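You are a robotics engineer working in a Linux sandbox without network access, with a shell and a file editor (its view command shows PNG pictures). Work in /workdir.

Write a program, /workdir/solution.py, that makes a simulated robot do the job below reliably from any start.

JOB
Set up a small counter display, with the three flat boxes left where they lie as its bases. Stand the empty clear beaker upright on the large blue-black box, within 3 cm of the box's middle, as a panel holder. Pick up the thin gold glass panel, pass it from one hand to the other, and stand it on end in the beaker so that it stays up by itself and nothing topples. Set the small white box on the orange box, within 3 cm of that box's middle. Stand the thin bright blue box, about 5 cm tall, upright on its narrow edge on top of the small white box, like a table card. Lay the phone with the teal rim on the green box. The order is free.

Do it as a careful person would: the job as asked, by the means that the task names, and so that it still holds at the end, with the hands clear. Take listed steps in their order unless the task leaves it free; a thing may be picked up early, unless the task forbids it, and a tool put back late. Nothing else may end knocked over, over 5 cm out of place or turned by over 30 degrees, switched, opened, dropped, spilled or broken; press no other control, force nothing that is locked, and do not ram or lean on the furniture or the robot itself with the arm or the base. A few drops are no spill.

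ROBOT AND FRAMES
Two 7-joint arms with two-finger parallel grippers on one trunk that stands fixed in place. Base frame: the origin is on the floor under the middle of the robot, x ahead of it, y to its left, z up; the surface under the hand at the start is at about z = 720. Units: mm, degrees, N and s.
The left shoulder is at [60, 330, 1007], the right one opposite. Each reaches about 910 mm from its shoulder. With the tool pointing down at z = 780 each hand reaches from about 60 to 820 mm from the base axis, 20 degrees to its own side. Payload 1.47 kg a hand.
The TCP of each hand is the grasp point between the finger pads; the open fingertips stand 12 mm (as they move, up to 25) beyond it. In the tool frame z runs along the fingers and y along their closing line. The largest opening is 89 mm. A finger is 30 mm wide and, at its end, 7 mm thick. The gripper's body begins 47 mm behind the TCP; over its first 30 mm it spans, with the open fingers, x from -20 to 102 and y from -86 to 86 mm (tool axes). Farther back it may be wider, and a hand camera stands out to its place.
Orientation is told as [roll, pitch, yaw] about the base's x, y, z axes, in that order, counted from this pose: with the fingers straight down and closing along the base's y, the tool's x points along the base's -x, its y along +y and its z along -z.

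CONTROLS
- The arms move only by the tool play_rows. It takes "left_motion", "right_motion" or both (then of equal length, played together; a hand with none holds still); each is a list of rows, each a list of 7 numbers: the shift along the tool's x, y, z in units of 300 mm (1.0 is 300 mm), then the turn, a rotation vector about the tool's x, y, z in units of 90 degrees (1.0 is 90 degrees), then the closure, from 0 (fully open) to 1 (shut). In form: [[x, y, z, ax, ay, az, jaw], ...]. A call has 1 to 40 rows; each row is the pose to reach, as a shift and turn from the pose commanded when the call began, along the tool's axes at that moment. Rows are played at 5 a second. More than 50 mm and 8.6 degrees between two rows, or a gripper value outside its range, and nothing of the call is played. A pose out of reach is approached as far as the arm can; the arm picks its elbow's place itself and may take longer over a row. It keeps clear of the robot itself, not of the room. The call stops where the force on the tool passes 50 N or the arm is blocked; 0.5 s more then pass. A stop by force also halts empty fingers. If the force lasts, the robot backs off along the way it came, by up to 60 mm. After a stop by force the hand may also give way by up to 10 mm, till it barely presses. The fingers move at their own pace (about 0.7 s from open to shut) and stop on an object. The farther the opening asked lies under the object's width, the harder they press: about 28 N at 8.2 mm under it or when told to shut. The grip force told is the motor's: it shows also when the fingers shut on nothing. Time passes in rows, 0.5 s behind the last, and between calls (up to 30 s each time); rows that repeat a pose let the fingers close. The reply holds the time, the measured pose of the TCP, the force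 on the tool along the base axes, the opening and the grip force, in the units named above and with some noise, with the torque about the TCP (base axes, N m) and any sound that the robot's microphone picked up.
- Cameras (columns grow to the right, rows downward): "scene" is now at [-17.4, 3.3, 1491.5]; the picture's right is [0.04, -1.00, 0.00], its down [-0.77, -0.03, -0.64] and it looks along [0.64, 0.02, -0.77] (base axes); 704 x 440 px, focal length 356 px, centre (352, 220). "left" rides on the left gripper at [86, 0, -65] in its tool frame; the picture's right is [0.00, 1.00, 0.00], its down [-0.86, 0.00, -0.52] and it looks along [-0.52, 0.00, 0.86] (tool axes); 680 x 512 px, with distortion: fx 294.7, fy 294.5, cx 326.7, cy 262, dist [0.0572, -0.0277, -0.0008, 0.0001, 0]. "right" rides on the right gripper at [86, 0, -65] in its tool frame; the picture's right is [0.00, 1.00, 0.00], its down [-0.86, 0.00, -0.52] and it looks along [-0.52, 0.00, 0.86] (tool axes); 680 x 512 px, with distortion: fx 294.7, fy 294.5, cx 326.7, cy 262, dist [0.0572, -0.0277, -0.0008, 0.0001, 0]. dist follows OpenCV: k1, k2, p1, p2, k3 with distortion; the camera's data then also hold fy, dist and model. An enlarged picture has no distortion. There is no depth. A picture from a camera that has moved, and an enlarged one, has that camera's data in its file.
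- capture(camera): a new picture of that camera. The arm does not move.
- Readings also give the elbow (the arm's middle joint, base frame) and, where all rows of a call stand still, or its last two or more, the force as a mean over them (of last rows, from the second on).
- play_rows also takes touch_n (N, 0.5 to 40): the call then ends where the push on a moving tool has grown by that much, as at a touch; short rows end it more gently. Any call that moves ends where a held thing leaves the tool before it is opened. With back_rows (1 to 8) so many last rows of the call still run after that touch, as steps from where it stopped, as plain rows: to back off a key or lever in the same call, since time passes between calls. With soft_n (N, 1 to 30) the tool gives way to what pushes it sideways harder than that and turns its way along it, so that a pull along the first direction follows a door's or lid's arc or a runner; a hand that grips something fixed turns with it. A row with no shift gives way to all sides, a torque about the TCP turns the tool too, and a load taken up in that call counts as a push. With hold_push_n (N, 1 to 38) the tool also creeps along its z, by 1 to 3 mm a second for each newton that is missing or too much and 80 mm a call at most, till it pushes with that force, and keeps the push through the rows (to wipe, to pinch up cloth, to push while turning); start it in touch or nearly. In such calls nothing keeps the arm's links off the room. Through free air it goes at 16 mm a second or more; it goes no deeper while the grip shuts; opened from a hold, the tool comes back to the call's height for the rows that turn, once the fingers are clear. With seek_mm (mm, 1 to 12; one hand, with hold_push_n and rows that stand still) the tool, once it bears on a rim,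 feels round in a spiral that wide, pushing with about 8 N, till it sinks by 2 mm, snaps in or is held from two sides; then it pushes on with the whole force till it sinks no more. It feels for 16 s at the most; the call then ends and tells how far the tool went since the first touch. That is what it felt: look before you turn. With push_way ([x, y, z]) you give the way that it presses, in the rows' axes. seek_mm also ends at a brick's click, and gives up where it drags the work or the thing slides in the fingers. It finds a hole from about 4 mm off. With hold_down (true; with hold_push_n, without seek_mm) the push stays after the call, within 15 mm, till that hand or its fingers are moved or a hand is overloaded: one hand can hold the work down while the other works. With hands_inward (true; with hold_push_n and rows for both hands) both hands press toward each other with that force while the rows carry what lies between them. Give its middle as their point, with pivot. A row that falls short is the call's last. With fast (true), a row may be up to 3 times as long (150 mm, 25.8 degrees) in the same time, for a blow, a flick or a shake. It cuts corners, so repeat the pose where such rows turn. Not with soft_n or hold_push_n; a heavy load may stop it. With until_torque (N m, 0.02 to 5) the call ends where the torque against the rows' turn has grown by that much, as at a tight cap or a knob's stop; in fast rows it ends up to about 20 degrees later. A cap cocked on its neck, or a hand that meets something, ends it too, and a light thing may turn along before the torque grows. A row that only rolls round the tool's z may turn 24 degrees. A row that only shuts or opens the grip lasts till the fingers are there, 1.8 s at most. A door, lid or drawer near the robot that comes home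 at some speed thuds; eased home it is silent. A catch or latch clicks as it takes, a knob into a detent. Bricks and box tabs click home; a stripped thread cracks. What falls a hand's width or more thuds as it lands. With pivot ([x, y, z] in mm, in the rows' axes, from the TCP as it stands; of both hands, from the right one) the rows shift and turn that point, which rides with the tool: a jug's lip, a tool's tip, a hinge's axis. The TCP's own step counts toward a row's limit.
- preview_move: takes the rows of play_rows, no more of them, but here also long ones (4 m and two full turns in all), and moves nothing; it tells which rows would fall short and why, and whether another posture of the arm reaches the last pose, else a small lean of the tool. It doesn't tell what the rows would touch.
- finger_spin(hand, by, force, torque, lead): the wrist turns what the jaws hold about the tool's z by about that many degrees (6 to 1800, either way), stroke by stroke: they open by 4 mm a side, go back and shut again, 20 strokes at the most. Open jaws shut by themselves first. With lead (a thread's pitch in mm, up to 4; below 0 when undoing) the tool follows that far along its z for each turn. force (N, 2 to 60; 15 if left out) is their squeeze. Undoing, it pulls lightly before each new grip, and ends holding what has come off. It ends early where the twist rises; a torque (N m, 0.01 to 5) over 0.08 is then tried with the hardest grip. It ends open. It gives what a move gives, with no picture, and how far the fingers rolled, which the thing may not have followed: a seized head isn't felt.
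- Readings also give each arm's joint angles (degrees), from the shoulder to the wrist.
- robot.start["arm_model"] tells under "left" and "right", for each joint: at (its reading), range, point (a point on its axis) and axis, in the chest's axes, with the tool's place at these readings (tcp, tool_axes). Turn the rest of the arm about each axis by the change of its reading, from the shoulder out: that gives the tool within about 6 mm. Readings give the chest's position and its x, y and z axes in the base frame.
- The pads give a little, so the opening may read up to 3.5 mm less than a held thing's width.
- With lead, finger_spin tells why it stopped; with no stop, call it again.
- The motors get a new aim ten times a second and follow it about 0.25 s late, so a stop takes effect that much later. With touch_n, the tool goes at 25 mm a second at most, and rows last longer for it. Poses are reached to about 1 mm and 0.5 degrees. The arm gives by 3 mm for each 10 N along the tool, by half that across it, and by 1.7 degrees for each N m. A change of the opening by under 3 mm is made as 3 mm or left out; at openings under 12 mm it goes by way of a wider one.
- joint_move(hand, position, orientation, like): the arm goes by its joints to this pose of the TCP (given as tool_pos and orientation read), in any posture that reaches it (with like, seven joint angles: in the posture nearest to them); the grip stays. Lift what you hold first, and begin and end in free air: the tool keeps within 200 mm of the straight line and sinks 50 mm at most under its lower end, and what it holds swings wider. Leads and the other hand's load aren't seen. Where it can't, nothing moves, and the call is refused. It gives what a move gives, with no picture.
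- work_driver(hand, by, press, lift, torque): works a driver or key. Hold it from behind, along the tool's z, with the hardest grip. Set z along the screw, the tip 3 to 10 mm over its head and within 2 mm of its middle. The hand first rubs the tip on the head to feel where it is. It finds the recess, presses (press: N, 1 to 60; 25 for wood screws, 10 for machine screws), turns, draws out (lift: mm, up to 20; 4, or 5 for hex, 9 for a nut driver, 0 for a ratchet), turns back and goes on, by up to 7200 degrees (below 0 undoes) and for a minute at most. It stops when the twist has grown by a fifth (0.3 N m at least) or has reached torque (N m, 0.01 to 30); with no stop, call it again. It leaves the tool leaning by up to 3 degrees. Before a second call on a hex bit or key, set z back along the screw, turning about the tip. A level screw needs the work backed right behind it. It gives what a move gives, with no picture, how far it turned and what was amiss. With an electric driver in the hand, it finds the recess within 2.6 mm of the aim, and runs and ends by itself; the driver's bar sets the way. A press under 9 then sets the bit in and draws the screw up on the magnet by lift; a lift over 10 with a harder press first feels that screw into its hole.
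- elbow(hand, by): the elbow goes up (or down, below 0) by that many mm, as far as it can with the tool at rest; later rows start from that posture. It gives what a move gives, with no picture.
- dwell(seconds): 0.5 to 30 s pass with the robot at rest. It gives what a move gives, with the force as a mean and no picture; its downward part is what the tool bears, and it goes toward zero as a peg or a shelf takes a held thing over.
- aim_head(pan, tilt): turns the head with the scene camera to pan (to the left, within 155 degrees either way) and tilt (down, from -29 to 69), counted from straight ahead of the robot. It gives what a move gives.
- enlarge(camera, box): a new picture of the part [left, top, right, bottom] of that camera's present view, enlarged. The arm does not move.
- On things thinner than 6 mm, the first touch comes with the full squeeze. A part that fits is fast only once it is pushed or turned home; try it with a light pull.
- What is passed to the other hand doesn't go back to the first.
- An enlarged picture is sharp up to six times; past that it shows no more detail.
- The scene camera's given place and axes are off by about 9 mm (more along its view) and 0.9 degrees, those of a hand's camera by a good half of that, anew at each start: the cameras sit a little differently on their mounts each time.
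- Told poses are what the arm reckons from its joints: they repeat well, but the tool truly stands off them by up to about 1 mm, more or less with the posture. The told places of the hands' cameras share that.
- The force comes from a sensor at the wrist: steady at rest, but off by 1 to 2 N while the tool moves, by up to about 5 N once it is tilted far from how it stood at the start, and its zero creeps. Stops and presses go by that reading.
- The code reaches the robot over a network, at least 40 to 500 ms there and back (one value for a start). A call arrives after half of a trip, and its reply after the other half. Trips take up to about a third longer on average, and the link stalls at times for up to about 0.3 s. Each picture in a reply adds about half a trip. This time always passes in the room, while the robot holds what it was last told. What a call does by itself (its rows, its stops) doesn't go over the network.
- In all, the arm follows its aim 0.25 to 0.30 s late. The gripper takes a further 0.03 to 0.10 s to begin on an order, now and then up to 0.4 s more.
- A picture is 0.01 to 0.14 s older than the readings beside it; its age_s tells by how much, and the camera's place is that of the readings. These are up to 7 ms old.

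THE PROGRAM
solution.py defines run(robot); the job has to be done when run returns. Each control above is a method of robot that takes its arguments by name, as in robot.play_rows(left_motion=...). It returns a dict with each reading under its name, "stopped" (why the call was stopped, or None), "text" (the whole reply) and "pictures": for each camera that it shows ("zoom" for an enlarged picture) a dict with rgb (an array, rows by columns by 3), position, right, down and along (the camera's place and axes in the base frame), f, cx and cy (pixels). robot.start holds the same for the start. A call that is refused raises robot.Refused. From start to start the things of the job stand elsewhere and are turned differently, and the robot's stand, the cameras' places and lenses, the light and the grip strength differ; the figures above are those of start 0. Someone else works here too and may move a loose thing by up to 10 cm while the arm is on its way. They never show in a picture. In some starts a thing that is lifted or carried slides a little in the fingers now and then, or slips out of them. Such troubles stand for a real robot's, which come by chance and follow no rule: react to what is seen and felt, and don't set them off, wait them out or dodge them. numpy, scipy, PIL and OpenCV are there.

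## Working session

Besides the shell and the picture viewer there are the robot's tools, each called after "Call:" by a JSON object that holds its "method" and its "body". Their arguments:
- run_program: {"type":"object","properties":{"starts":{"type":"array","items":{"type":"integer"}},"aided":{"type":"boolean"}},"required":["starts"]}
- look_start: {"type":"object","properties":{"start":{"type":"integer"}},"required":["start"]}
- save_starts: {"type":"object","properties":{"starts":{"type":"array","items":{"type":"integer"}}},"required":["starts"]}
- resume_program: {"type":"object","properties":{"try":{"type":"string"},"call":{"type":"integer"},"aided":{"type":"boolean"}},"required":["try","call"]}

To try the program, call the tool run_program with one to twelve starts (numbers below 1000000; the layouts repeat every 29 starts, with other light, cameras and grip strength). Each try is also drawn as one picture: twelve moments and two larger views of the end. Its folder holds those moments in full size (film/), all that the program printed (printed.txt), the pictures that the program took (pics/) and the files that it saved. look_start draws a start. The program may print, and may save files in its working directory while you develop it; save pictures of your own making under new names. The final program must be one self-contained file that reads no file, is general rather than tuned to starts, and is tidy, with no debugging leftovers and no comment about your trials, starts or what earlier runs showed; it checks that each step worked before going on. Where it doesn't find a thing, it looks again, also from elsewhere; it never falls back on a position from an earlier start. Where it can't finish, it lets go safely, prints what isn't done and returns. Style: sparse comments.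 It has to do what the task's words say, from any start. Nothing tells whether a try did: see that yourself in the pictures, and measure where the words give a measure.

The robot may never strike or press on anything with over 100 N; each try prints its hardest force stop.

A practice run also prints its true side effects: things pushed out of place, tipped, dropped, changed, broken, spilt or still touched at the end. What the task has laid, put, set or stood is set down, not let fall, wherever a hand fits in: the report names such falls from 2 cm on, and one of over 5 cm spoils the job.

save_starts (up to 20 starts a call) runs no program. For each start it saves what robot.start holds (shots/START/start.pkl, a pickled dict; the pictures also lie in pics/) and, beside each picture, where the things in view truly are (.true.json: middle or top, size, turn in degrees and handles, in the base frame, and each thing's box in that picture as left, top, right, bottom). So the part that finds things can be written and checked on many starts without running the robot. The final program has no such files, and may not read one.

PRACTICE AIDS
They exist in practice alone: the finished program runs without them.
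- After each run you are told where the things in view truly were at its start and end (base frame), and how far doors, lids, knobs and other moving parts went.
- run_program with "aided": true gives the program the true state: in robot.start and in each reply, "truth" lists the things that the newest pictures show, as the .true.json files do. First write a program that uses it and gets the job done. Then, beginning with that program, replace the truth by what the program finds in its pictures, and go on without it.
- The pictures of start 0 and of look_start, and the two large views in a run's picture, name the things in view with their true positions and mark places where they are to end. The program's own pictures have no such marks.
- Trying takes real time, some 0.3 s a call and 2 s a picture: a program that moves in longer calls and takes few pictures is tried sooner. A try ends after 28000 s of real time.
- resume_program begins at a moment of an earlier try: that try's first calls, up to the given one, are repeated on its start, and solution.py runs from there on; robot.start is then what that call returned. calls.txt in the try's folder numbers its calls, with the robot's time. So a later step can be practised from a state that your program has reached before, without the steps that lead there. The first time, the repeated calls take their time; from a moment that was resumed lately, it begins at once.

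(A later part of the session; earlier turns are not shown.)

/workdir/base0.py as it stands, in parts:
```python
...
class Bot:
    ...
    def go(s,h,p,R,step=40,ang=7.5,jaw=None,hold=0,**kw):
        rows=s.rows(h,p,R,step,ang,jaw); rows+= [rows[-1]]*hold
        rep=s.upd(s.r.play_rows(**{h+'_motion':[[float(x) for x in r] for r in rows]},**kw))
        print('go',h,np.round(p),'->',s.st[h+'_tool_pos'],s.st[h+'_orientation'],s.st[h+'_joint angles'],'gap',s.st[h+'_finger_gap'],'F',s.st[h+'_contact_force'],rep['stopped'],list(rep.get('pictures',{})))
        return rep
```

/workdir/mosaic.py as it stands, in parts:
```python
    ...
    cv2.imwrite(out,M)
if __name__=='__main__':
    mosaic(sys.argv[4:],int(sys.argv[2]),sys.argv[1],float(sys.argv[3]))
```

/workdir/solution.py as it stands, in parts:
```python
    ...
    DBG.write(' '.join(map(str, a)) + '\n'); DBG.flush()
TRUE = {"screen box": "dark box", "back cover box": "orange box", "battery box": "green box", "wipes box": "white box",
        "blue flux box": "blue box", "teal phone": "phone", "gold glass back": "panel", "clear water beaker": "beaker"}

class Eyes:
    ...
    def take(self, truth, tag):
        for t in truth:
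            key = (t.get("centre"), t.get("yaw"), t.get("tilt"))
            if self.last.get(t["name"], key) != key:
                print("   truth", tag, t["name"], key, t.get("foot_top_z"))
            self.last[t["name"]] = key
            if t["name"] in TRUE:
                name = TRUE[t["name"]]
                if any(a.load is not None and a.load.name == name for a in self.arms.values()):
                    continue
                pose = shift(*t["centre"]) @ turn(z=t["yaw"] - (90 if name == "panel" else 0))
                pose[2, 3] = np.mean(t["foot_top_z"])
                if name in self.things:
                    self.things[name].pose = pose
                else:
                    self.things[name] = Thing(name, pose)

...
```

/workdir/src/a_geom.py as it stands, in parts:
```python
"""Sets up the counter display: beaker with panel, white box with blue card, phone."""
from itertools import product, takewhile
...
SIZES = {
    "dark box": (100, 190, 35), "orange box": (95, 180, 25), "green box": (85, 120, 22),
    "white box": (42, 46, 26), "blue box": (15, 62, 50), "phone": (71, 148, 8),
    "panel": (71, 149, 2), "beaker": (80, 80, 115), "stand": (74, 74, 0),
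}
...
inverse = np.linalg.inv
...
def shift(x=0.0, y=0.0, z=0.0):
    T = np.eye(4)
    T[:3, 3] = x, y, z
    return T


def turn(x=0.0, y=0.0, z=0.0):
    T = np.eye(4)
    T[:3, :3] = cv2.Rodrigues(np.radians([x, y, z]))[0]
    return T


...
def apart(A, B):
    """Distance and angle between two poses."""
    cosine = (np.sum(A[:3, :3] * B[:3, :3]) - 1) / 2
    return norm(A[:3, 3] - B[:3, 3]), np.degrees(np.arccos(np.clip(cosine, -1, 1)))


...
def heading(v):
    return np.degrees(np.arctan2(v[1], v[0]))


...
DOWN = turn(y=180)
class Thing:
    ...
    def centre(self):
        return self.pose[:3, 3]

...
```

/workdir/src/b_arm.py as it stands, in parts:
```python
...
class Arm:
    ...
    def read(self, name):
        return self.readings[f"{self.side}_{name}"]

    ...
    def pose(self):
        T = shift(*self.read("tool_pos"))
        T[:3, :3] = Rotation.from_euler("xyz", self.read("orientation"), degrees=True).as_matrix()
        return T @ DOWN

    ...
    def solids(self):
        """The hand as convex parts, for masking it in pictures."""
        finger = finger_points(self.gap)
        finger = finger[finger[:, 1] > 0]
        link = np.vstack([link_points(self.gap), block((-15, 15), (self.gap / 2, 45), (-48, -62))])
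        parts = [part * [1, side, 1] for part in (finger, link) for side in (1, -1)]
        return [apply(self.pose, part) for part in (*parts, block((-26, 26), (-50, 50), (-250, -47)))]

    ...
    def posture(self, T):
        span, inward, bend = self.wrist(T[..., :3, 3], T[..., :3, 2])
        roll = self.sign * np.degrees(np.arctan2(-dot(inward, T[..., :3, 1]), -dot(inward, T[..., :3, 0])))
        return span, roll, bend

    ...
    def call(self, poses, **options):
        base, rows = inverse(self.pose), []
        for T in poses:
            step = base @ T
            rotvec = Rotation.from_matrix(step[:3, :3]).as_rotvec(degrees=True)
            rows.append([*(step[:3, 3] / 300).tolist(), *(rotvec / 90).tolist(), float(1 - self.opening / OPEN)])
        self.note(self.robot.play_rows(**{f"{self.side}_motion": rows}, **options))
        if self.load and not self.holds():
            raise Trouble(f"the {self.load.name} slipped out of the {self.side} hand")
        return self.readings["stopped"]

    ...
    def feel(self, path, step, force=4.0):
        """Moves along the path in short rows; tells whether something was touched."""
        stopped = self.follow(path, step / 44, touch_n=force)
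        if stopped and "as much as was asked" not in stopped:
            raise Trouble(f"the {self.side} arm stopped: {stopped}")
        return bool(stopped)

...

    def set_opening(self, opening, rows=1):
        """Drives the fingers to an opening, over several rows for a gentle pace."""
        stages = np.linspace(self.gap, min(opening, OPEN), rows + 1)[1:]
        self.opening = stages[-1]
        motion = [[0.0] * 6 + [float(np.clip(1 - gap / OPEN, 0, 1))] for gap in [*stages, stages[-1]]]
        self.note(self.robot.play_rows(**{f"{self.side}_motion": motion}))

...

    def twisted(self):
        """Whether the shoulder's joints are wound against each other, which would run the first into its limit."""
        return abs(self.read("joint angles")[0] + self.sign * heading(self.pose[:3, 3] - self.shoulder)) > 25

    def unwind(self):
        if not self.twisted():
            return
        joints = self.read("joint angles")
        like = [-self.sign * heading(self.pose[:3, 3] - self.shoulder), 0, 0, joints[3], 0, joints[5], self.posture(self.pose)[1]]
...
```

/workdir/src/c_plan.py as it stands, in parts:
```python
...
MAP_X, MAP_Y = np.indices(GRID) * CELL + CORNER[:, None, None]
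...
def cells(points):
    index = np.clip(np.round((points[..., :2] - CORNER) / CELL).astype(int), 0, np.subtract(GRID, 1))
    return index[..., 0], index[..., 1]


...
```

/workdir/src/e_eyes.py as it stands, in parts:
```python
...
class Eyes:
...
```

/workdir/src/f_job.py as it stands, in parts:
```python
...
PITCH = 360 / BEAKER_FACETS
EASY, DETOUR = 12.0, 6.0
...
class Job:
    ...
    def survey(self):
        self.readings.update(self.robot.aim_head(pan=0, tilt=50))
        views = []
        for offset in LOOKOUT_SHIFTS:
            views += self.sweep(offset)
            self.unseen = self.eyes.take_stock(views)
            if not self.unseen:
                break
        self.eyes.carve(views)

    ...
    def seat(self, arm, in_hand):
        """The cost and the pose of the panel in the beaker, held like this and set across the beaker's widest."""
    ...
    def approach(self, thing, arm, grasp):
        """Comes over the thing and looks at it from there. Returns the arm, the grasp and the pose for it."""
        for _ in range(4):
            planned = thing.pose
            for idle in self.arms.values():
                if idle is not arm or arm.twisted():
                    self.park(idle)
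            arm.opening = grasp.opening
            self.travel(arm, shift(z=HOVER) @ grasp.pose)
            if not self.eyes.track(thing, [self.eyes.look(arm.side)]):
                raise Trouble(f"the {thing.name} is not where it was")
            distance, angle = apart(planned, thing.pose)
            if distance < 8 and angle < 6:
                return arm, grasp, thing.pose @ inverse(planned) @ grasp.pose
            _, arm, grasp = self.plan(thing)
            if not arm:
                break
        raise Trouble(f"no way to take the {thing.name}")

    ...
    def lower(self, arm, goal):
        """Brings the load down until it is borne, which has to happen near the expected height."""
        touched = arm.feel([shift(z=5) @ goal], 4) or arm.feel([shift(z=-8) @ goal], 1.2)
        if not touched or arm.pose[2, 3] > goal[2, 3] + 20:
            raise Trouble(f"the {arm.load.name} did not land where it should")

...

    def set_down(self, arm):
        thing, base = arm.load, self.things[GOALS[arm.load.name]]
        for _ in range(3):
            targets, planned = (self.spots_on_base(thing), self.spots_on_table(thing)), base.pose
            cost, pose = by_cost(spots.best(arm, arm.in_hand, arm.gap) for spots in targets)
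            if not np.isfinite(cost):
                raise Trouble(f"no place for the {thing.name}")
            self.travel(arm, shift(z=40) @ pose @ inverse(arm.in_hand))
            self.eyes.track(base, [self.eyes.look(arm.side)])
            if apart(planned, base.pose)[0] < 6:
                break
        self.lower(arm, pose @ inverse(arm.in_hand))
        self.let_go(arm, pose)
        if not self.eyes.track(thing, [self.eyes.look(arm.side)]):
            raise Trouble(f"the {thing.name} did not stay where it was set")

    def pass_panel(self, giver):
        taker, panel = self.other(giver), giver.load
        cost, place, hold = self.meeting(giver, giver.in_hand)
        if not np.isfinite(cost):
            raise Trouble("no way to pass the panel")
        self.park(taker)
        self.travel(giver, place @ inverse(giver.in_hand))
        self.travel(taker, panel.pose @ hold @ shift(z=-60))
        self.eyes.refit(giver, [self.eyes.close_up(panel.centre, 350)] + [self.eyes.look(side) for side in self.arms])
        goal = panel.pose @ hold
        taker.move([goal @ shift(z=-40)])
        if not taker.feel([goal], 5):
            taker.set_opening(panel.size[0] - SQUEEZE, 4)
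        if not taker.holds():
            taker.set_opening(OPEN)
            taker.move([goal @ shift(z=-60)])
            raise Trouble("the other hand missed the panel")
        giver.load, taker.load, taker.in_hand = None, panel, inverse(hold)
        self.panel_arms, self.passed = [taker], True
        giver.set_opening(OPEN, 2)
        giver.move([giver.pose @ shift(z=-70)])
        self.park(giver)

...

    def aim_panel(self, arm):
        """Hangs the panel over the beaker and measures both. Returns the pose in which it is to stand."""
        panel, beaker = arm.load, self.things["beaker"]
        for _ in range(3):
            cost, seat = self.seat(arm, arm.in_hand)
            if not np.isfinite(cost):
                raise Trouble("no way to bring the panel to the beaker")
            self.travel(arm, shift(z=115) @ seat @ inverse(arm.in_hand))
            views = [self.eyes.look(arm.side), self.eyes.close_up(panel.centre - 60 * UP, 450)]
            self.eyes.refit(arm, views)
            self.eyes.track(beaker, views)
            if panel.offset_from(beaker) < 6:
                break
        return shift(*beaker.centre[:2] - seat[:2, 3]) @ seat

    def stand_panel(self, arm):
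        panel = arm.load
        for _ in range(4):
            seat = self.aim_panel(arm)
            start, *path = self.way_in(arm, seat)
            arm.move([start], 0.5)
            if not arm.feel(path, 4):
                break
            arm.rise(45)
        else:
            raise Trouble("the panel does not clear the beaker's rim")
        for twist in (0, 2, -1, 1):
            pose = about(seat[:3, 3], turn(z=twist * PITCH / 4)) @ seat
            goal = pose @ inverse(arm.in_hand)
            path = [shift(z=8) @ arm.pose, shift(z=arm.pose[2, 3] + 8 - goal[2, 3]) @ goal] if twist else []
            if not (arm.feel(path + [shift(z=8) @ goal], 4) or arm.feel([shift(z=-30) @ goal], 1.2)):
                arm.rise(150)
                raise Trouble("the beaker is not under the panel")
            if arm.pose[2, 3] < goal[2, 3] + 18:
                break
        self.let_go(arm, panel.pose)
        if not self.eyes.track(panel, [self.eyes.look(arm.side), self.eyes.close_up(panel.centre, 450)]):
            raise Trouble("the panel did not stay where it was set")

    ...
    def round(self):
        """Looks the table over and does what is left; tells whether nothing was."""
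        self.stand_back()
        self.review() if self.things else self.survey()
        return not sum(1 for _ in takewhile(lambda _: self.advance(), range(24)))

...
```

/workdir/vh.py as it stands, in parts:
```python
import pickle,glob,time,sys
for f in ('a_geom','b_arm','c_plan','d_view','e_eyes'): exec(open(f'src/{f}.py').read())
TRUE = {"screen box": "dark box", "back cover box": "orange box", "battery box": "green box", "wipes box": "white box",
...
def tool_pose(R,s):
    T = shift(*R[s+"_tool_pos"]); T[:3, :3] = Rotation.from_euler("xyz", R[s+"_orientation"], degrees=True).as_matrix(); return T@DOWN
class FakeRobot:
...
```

```bash
cd /workdir; python3 - <<'E'
p='/workdir/src/b_arm.py'; s=open(p).read()
s=s.replace('''    def twisted(self):
        """Whether the shoulder's joints are wound against each other, which would run the first into its limit."""
        return abs(self.read("joint angles")[0] + self.sign * heading(self.pose[:3, 3] - self.shoulder)) > 25

    def unwind(self):
        if not self.twisted():
            return
''','''    def twist(self):
        """How far the shoulder's joints are wound against each other; in the end it runs the first into its limit."""
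        return abs(self.read("joint angles")[0] + self.sign * heading(self.pose[:3, 3] - self.shoulder))

    def unwind(self):
        if self.twist() < 20:
            return
''')
open(p,'w').write(s)
p='/workdir/src/f_job.py'; s=open(p).read()
s=s.replace("arm.twisted()","arm.twist() > 55")
open(p,'w').write(s)
E
cat > src/z_dev.py <<'E'


# ================================================================ development logging only
import pickle, time, traceback
DBG = open('dbg.txt', 'w')
LOG = []
JOB = []
def print(*a):
    DBG.write((f"[{JOB[0].readings['t']:.0f}] " if JOB else '') + ' '.join(map(str, a)) + '\n'); DBG.flush()
TRUE = {"screen box": "dark box", "back cover box": "orange box", "battery box": "green box", "wipes box": "white box",
        "blue flux box": "blue box", "teal phone": "phone", "gold glass back": "panel", "clear water beaker": "beaker"}
TRUTH = {}
STACK = []
def note_truth(truth):
    for t in truth or []:
        key = (t.get("centre"), t.get("yaw"), t.get("tilt"))
        name = TRUE.get(t["name"], t["name"])
        if name in TRUTH and TRUTH[name] != key and (np.abs(np.subtract(TRUTH[name][0], key[0])).max() > 1.5 or TRUTH[name][1:] != key[1:]):
            print("      truth", name, key, t.get("foot_top_z"))
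        TRUTH[name] = key
def show(thing):
    tilt = np.degrees(np.arccos(min(abs(thing.pose[2, 2]), 1)))
    out = f"{thing.name} {thing.centre.round(1).tolist()} yaw {heading(thing.pose[:3, 0]):.0f} tilt {tilt:.0f}"
    return out + (f" ERR {(thing.centre - TRUTH[thing.name][0]).round(1).tolist()}" if thing.name in TRUTH else "")
def state(arm):
    span, roll, bend = arm.posture(arm.pose)
    return (f"{arm.side} {arm.read('tool_pos')} {arm.read('orientation')} gap {arm.gap} grip {arm.read('gripper_force')} F {arm.read('contact_force')} "
            f"span {span:.0f} J {np.round(arm.read('joint angles')).astype(int).tolist()} {(arm.readings['stopped'] or '')[:70]}")
class Spy:
    def __init__(self, robot):
        self.robot, self.start, self.Refused, self.count = robot, robot.start, robot.Refused, 0
    def __getattr__(self, name):
        def call(**k):
            self.count += 1
            reply = getattr(self.robot, name)(**k)
            if name in ("capture", "enlarge"):
                picture = dict(list(reply["pictures"].values())[0]); picture["rgb"] = cv2.imencode(".png", picture["rgb"])[1]
                job = JOB[0]
                LOG.append(dict(camera=k["camera"], tag="/".join(STACK), picture=picture, truth=reply.get("truth"), box=k.get("box"), call=self.count,
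                                readings={k: v for k, v in job.readings.items() if k not in ("pictures", "text", "truth")},
                                things={n: (t.pose.copy(), t.size.copy()) for n, t in job.things.items()},
                                mounts={n: m.copy() for n, m in job.eyes.mounts.items()},
                                loads={s: (a.load.name, a.in_hand) for s, a in job.arms.items() if a.load}))
                note_truth(reply.get("truth"))
            elif name != "play_rows":
                print("   ", name, k.get("hand", ""), reply.get("stopped") or "")
            for line in (reply.get("text") or "").splitlines():
                if "sound" in line.lower() or "heard" in line.lower(): print("    SOUND", line[:150])
            return reply
        return call
def traced(cls, name, before=None, after=None):
    inner = getattr(cls, name)
    def outer(self, *a, **k):
        STACK.append(name); t0 = time.process_time()
        if before: print(" " * len(STACK) + f"> {name} (call {JOB[0].robot.count} pic {len(LOG)})", before(self, *a, **k))
        try:
            result = inner(self, *a, **k)
            if after: print(" " * len(STACK) + f"< {name}", after(self, result, *a, **k), f"cpu {time.process_time() - t0:.1f}" * (time.process_time() - t0 > 1.5))
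            return result
        except Trouble as trouble:
            if not hasattr(trouble, "told"):
                trouble.told = True
                for arm in JOB[0].arms.values(): print("    !!", state(arm))
            raise
        finally:
            STACK.pop()
    setattr(cls, name, outer)
for _n in ("survey", "review", "sweep", "give_up"): traced(Job, _n, lambda s, *a: "", lambda s, r, *a: s.unseen)
for _n in ("set_down", "pass_panel", "stand_panel"): traced(Job, _n, lambda s, arm: arm.load.name + " " + arm.side)
traced(Job, "pick_up", lambda s, t, arm, g: f"{t.name} {arm.side} own {g.cost:.1f} lean {np.degrees(np.arccos(-g.pose[2, 2])):.0f}")
traced(Job, "plan", None, lambda s, r, t: f"{t.name} cost {r[0]:.1f} {r[1].side if r[1] else None}")
traced(Job, "gauge", None, lambda s, r, arm: f"widest {s.widest % PITCH:.1f}")
traced(Job, "lower", None, lambda s, r, arm, goal: f"above goal {arm.pose[2, 3] - goal[2, 3]:.1f}")
traced(Job, "aim_panel", None, lambda s, r, arm: f"seat {r[:3, 3].round(1)}")
traced(Job, "let_go", lambda s, arm, pose: show(arm.load))
traced(Job, "travel", None, lambda s, r, arm, goal: state(arm))
traced(Arm, "feel", None, lambda s, r, *a: f"{r} {state(s)}")
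traced(Arm, "set_opening", None, lambda s, r, *a: f"{s.side} {s.opening:.0f} gap {s.gap} grip {s.read('gripper_force')} F {s.read('contact_force')}")
traced(Eyes, "take_stock", None, lambda s, r, v: "\n      ".join([str(r)] + [show(t) for t in s.things.values()] + [str({k: m.round(1).tolist() for k, m in s.mounts.items()})]))
traced(Eyes, "track", None, lambda s, r, t, v: f"{r} {show(t)} share {getattr(s, 'share', None)}")
traced(Eyes, "seek", None, lambda s, r, n, v: f"{r} {show(s.things[n]) if n in s.things else n}")
traced(Eyes, "refit", None, lambda s, r, arm, v: f"{show(arm.load)} share {getattr(s, 'share', None)} in hand {arm.in_hand[:3, 3].round(1)} {Rotation.from_matrix(arm.in_hand[:3, :3]).as_euler('xyz', degrees=True).round(1)}")
_fit = Eyes.fit
def fit(self, things, *a, **k):
    share = _fit(self, things, *a, **k)
    self.share = (getattr(self, "share", []) if STACK[-1:] != ["refit"] else [])[-3:] + [round(float(share), 2)]
    return share
Eyes.fit = fit
def run(robot):
    job = Job(Spy(robot)); JOB[:] = [job]
    note_truth(robot.start.get("truth"))
    try:
        dev_run(job)
    except Exception:
        print(traceback.format_exc())
    finally:
        print("END", job.robot.count, "calls")
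        pickle.dump(LOG, open("log.pkl", "wb"))
def dev_run(job):
    job.run()
E
cat > build.sh <<'E'
#!/bin/bash
# ./build.sh [dev [extra.py]]
cd /workdir
cat src/a_geom.py src/b_arm.py src/c_plan.py src/d_view.py src/e_eyes.py src/f_job.py > /tmp/sol.py
if [ "$1" = dev ]; then cat src/z_dev.py $2 >> /tmp/sol.py; fi
python3 -m py_compile /tmp/sol.py && cp /tmp/sol.py solution.py; wc -l solution.py
E
chmod +x build.sh
cat > fake.py <<'E'
"""Kinematic dry run with true poses: python3 fake.py [-v] starts..."""
import pickle,json,glob,sys,time,builtins
import numpy as np
src=''.join(open(f'src/{f}.py').read() for f in ('a_geom','b_arm','c_plan','d_view','e_eyes','f_job'))
exec(src)
TRUE = {"screen box": "dark box", "back cover box": "orange box", "battery box": "green box", "wipes box": "white box",
        "blue flux box": "blue box", "teal phone": "phone", "gold glass back": "panel", "clear water beaker": "beaker"}
class Fake:
    class Refused(Exception): pass
    def __init__(s,n):
        s.start=pickle.load(open(f'shots/{n}/start.pkl','rb')); s.d={}
        for f in glob.glob(f'shots/{n}/pics/*.true.json'):
            for t in json.load(open(f))['things']: s.d[t['name']]=t
        s.st=dict(s.start); s.arms={h:Arm(None,s.st,h) for h in ('left','right')}
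    def aim_head(s,**k): return {}
    elbow=joint_move=aim_head
    def play_rows(s,left_motion=None,right_motion=None,touch_n=None):
        h='left' if left_motion else 'right'; rows=left_motion or right_motion; a=s.arms[h]; T0=a.pose; prev=T0
        assert len(rows)<=40
        s.st['stopped']=None; load=s.job.arms[h].load
        for r in rows:
            T=T0@shift(*np.array(r[:3])*300)@turn(*np.array(r[3:6])*90); d,an=apart(prev,T); assert d<=50 and an<=8.6,(d,an); prev=T
            sp,roll,bend=a.posture(T)
            if sp>640 or abs(roll)>172 or bend<12: print('  !! limit',h,np.round(T[:3,3]),sp,roll,bend)
            if touch_n and load and s.floor is not None and T[2,3]<s.floor: s.st['stopped']='as much as was asked'; break
        s.st[h+'_tool_pos']=T[:3,3].round(1).tolist(); s.st[h+'_orientation']=Rotation.from_matrix((T@DOWN)[:3,:3]).as_euler('xyz',degrees=True).round(1).tolist()
        s.st[h+'_joint angles']=[-a.sign*heading(T[:3,3]-a.shoulder)]+[0]*5+[round(float(roll))]; s.st[h+'_finger_gap']=round(min(88.7,(1-r[6])*88.7+9),1); s.st[h+'_gripper_force']=20
        s.st['t']+=len(rows)*.2+.6
        return dict(s.st)
def take_stock(E,views):
    for k,t in E.robot.d.items():
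        if k in TRUE:
            name=TRUE[k]; p=shift(*t['centre'])@turn(z=t['yaw']-(90 if name=='panel' else 0)); p[2,3]=816 if name=='panel' else 720+SIZES[name][2]/2
            E.things[name]=Thing(name,p)
    c=E.things['panel'].centre; E.things['stand']=Thing('stand',shift(c[0],c[1],767.5),(74,74,95))
    E.clutter[cells(np.array([c[0] + 110, 0]))[0]:, cells(np.array([0, c[1] + 440]))[1]:] = 880
    E.bare=(MAP_X>c[0]-400)&(MAP_X<c[0])
    E.robot.change(E.things)
    return []
Eyes.take_stock=take_stock; Eyes.look=lambda *a:None; Eyes.close_up=lambda *a:None; Eyes.carve=Eyes.refit=lambda *a:None; Eyes.track=lambda *a:True
def wrap(name,before):
    inner=getattr(Job,name)
    def outer(s,*a): before(s,*a); return inner(s,*a)
    setattr(Job,name,outer)
def floor(s,z): s.robot.floor=z
wrap('lower',lambda s,arm,goal:floor(s,goal[2,3]))
wrap('way_in',lambda s,arm,seat:floor(s,(seat@inverse(arm.in_hand))[2,3]))
wrap('let_go',lambda s,arm,pose:OUT.append(f"-> {pose[:3,3].round().astype(int).tolist()}"*(not abs(pose[2,3]-720-arm.load.size[2]/2)>1)))
wrap('pick_up',lambda s,t,arm,g:OUT.append(f"| {t.name[:5]} {arm.side[0]} {s.costs[t.name]:.1f} ({g.cost:.1f})"))
_plan=Job.plan
def plan(s,t):
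    r=_plan(s,t); s.costs[t.name]=r[0]
    if r[0]>EASY: OUT.append(f"[{t.name[:5]} {r[0]:.0f}]")
    return r
Job.plan=plan
def dry(n,change=lambda things:None):
    global OUT
    t=time.time(); OUT=[]; f=Fake(n); f.floor=None; f.change=change; f.job=Job(f); f.job.costs={}; f.job.run(); print(n,*OUT,f"t {f.st['t']:.0f} cpu {time.time()-t:.0f}",flush=True)
if __name__=='__main__':
    cv2.setNumThreads(1)
    for n in map(int,sys.argv[1:]): dry(n)
E
export OMP_NUM_THREADS=1 OPENBLAS_NUM_THREADS=1; python3 fake.py 0 2>&1 | tail -30
```

```text
0 | beake l 0.0 (0.0)  [phone 36] | white l 0.2 (0.2)  [phone 36] | blue  l 0.2 (0.2)  [phone 36] | panel r 5.6 (0.8)  [phone 15] | phone l 14.6 (6.8) -> [510, -175, 724] | phone r 1.2 (0.2)  t 275 cpu 35
```

```bash
cd /workdir; export OMP_NUM_THREADS=1 OPENBLAS_NUM_THREADS=1; (python3 fake.py $(seq 1 14) > o1.txt 2>&1 &  python3 fake.py $(seq 15 28) > o2.txt 2>&1; wait); cat o1.txt o2.txt
```

```text
1 | beake l 0.0 (0.0)  [phone 16] | white l 0.2 (0.2)  [phone 16] | blue  l 0.2 (0.2)  [phone 16] | panel r 7.0 (2.3)  | phone r 10.0 (7.4)  t 249 cpu 46
2 | beake r 0.0 (0.0)  | phone l 2.7 (0.8)  | white l 0.2 (0.2)  | blue  l 0.2 (0.2)  [panel 13] | panel r 13.4 (5.8)  t 242 cpu 17
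3 | beake l 0.0 (0.0)  | phone l 4.0 (2.6)  | white l 0.5 (0.2)  | blue  l 0.7 (0.0)  | panel r 2.8 (0.2)  t 248 cpu 43
4 | beake l 0.0 (0.0)  [phone 33] | white l 0.2 (0.2)  [phone 33] | blue  l 0.2 (0.2)  [phone 33] | panel r 5.6 (0.8)  [phone 14] | phone l 14.4 (0.9) -> [560, -150, 724] | phone r 0.2 (0.2)  t 276 cpu 33
5 | beake r 0.0 (0.0)  | phone r 1.4 (0.8)  | white l 0.8 (0.0)  | blue  l 0.2 (0.0)  [panel 13] | panel r 13.5 (5.8)  t 247 cpu 20
6 | beake l 0.0 (0.0)  | phone l 1.7 (0.9)  | white l 1.3 (0.8)  | blue  l 0.2 (0.0)  [panel 16] | panel r 15.7 (7.2)  t 244 cpu 20
7 | beake r 0.0 (0.0)  | phone l 8.7 (3.7)  | white l 0.2 (0.2)  | blue  l 0.0 (0.0)  [panel 13] | panel r 13.4 (5.8)  t 253 cpu 21
8 | beake r 0.0 (0.0)  [phone 13] | white l 0.9 (0.2)  [phone 13] | blue  l 0.2 (0.2)  [phone 13] [panel 13] | panel r 13.4 (5.8)  [phone 13] | phone l 13.4 (7.8)  t 244 cpu 18
9 | beake r 0.0 (0.0)  | phone r 9.9 (2.6)  | white l 2.5 (0.8)  | blue  l 0.0 (0.0)  | panel r 11.8 (4.7)  t 250 cpu 14
10 | beake r 0.1 (0.0)  | phone r 6.6 (3.8)  | white l 0.2 (0.2)  | blue  l 0.2 (0.0)  | panel r 11.0 (5.7)  t 261 cpu 19
11 | beake l 0.0 (0.0)  | phone l 0.8 (0.2)  | white l 0.4 (0.2)  | blue  l 0.2 (0.2)  | panel l 7.0 (2.3)  t 231 cpu 66
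12 | beake l 0.0 (0.0)  | phone r 2.3 (1.6)  | white l 0.2 (0.2)  | blue  l 0.8 (0.0)  | panel r 5.6 (0.8)  t 267 cpu 52
13 | beake l 0.0 (0.0)  | phone l 3.9 (3.1)  | white l 0.5 (0.2)  | blue  l 0.2 (0.2)  [panel 16] | panel r 15.7 (7.2)  t 232 cpu 14
14 | beake l 0.0 (0.0)  | phone r 2.6 (1.6)  | white l 0.2 (0.2)  | blue  l 0.2 (0.2)  | panel r 5.6 (0.8)  t 258 cpu 45
15 | beake r 0.0 (0.0)  | phone l 2.3 (1.6)  | white l 0.2 (0.2)  | blue  l 8.6 (6.1)  [panel 13] | panel r 13.4 (5.8)  t 258 cpu 17
16 | beake r 0.0 (0.0)  [phone 15] | white l 0.2 (0.2)  [phone 15] | blue  l 0.2 (0.2)  [phone 15] [panel 13] | panel r 13.5 (5.8)  | phone r 5.8 (5.1)  t 243 cpu 28
17 | beake r 0.0 (0.0)  | phone l 1.8 (0.8)  | white l 0.2 (0.2)  | blue  l 0.2 (0.2)  [panel 13] | panel r 13.4 (5.8)  t 236 cpu 20
18 | beake r 0.2 (0.2)  | phone l 6.6 (0.0) -> [560, -125, 724] | phone r 0.2 (0.2)  | white l 0.2 (0.2)  | blue  l 0.2 (0.2)  | panel r 4.2 (1.9)  t 288 cpu 35
19 | beake r 0.0 (0.0)  | phone r 1.4 (0.0)  | white l 0.2 (0.2)  | blue  l 1.1 (0.0)  [panel 13] | panel r 13.4 (5.8)  t 270 cpu 17
20 | beake r 0.0 (0.0)  | phone l 4.5 (1.9)  | white r 6.1 (0.2)  | blue  l 0.2 (0.2)  [panel 13] | panel r 13.4 (5.8)  t 260 cpu 15
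21 | beake l 0.0 (0.0)  | phone l 3.3 (0.9)  | white r 0.7 (0.2)  | blue  l 0.2 (0.2)  | panel r 3.1 (0.0)  t 260 cpu 42
22 | beake l 0.0 (0.0)  | phone l 9.6 (3.2)  | white l 0.8 (0.2)  | blue  l 0.2 (0.2)  | panel r 5.7 (0.8)  t 251 cpu 42
23 | beake l 0.0 (0.0)  | phone r 5.0 (1.6)  | white l 0.3 (0.2)  | blue  l 0.2 (0.2)  | panel r 2.8 (0.2)  t 262 cpu 45
24 | beake l 0.0 (0.0)  [phone 21] | white l 0.4 (0.2)  [phone 21] | blue  l 0.2 (0.2)  [phone 21] | panel r 5.7 (0.8)  [phone 21] | phone l 21.5 (19.0)  t 244 cpu 40
25 | beake l 0.0 (0.0)  | phone r 0.9 (0.2)  | white l 0.7 (0.2)  | blue  l 0.2 (0.2)  | panel r 5.6 (0.8)  t 260 cpu 59
26 | beake r 0.0 (0.0)  | phone r 5.5 (2.2)  | white l 0.2 (0.2)  | blue  l 0.2 (0.2)  [panel 13] | panel r 13.4 (5.8)  t 238 cpu 17
27 | beake r 0.0 (0.0)  | phone r 4.6 (3.8)  | white l 0.8 (0.2)  | blue  l 0.2 (0.2)  | panel r 11.8 (4.7)  t 247 cpu 26
28 | beake r 0.2 (0.2)  [phone 21] | white l 0.2 (0.2)  [phone 21] | blue  l 0.1 (0.0)  [phone 21] | panel r 4.2 (1.9)  [phone 26] | phone l 25.5 (19.7)  t 250 cpu 33
```

```bash
cd /workdir
./build.sh dev
```

```text
1378 solution.py
```

Call:
{"method": "run_program", "body": {"starts": [3], "aided": true}}

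```text
start 3: the program ran to its end; ended at 335 s after 138 calls; force stops 0; side effects: none; picture: runs/013_start3/film.png
truly, at the start (base frame, mm): clear water beaker middle [390.0, -200.0, 778.0], turned 90.0 degrees; screen box middle [315.0, 63.0, 737.0], turned -15.0 degrees; gold glass back middle [630.0, -100.0, 816.0], turned 90.0 degrees; wipes box middle [574.0, 235.0, 733.0], turned 143.0 degrees; back cover box middle [395.0, 284.0, 732.0], turned 145.0 degrees; blue flux box middle [623.0, 334.0, 745.0], turned 104.0 degrees; teal phone middle [684.0, 136.0, 724.0], turned 178.0 degrees; battery box middle [436.0, -374.0, 731.0], turned -124.0 degrees; cotton bud pot middle [630.0, -100.0, 767.0], turned 90.0 degrees
truly, at the end (base frame, mm): clear water beaker middle [308.0, 64.0, 813.0], turned -112.0 degrees; screen box middle [315.0, 63.0, 737.0], turned -15.0 degrees; gold glass back middle [307.0, 65.0, 857.0], turned 143.0 degrees; wipes box middle [395.0, 286.0, 758.0], turned 145.0 degrees; back cover box middle [395.0, 284.0, 732.0], turned 145.0 degrees; blue flux box middle [395.0, 284.0, 796.0], turned 144.0 degrees; teal phone middle [432.0, -375.0, 746.0], turned -125.0 degrees; battery box middle [436.0, -374.0, 731.0], turned -124.0 degrees; red phone middle [400.0, 550.0, 724.0], turned 90.0 degrees; charge key middle [566.0, -625.0, 742.0], slid to -0.0 (shut 0.0, open 2.0); battery charger middle [605.0, -580.0, 732.0], turned -90.0 degrees; blue circuit board middle [590.0, 610.0, 721.0], turned 102.0 degrees; gold phone middle [605.0, -350.0, 723.0], turned -180.0 degrees
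truly, parts that move: charge key slides from 0 (shut) to 2 (open) mm: -0 at the start, -0 to -0 on the way, -0 at the end; alcohol pump dish slides from 0 (shut) to 4 (open) mm: -0 at the start, -0 to -0 on the way, -0 at the end; screen cleaner spray trigger turns from 0 (shut) to 20 (open) degrees: -0 at the start, -0 to -0 on the way, -0 at the end; ports drawer slides from 0 (shut) to 105 (open) mm: 0 at the start, 0 to 0 on the way, 0 at the end; new phone battery pull tab turns from -9 (shut) to 180 (open) degrees: -9 at the start, -9 to -9 on the way, -9 at the end; brackets drawer slides from 0 (shut) to 105 (open) mm: 0 at the start, 0 to 0 on the way, 0 at the end; cameras drawer slides from 0 (shut) to 105 (open) mm: 0 at the start, 0 to 0 on the way, 0 at the end; scrap drawer slides from 0 (shut) to 105 (open) mm: 0 at the start, 0 to 0 on the way, 0 at the end
```

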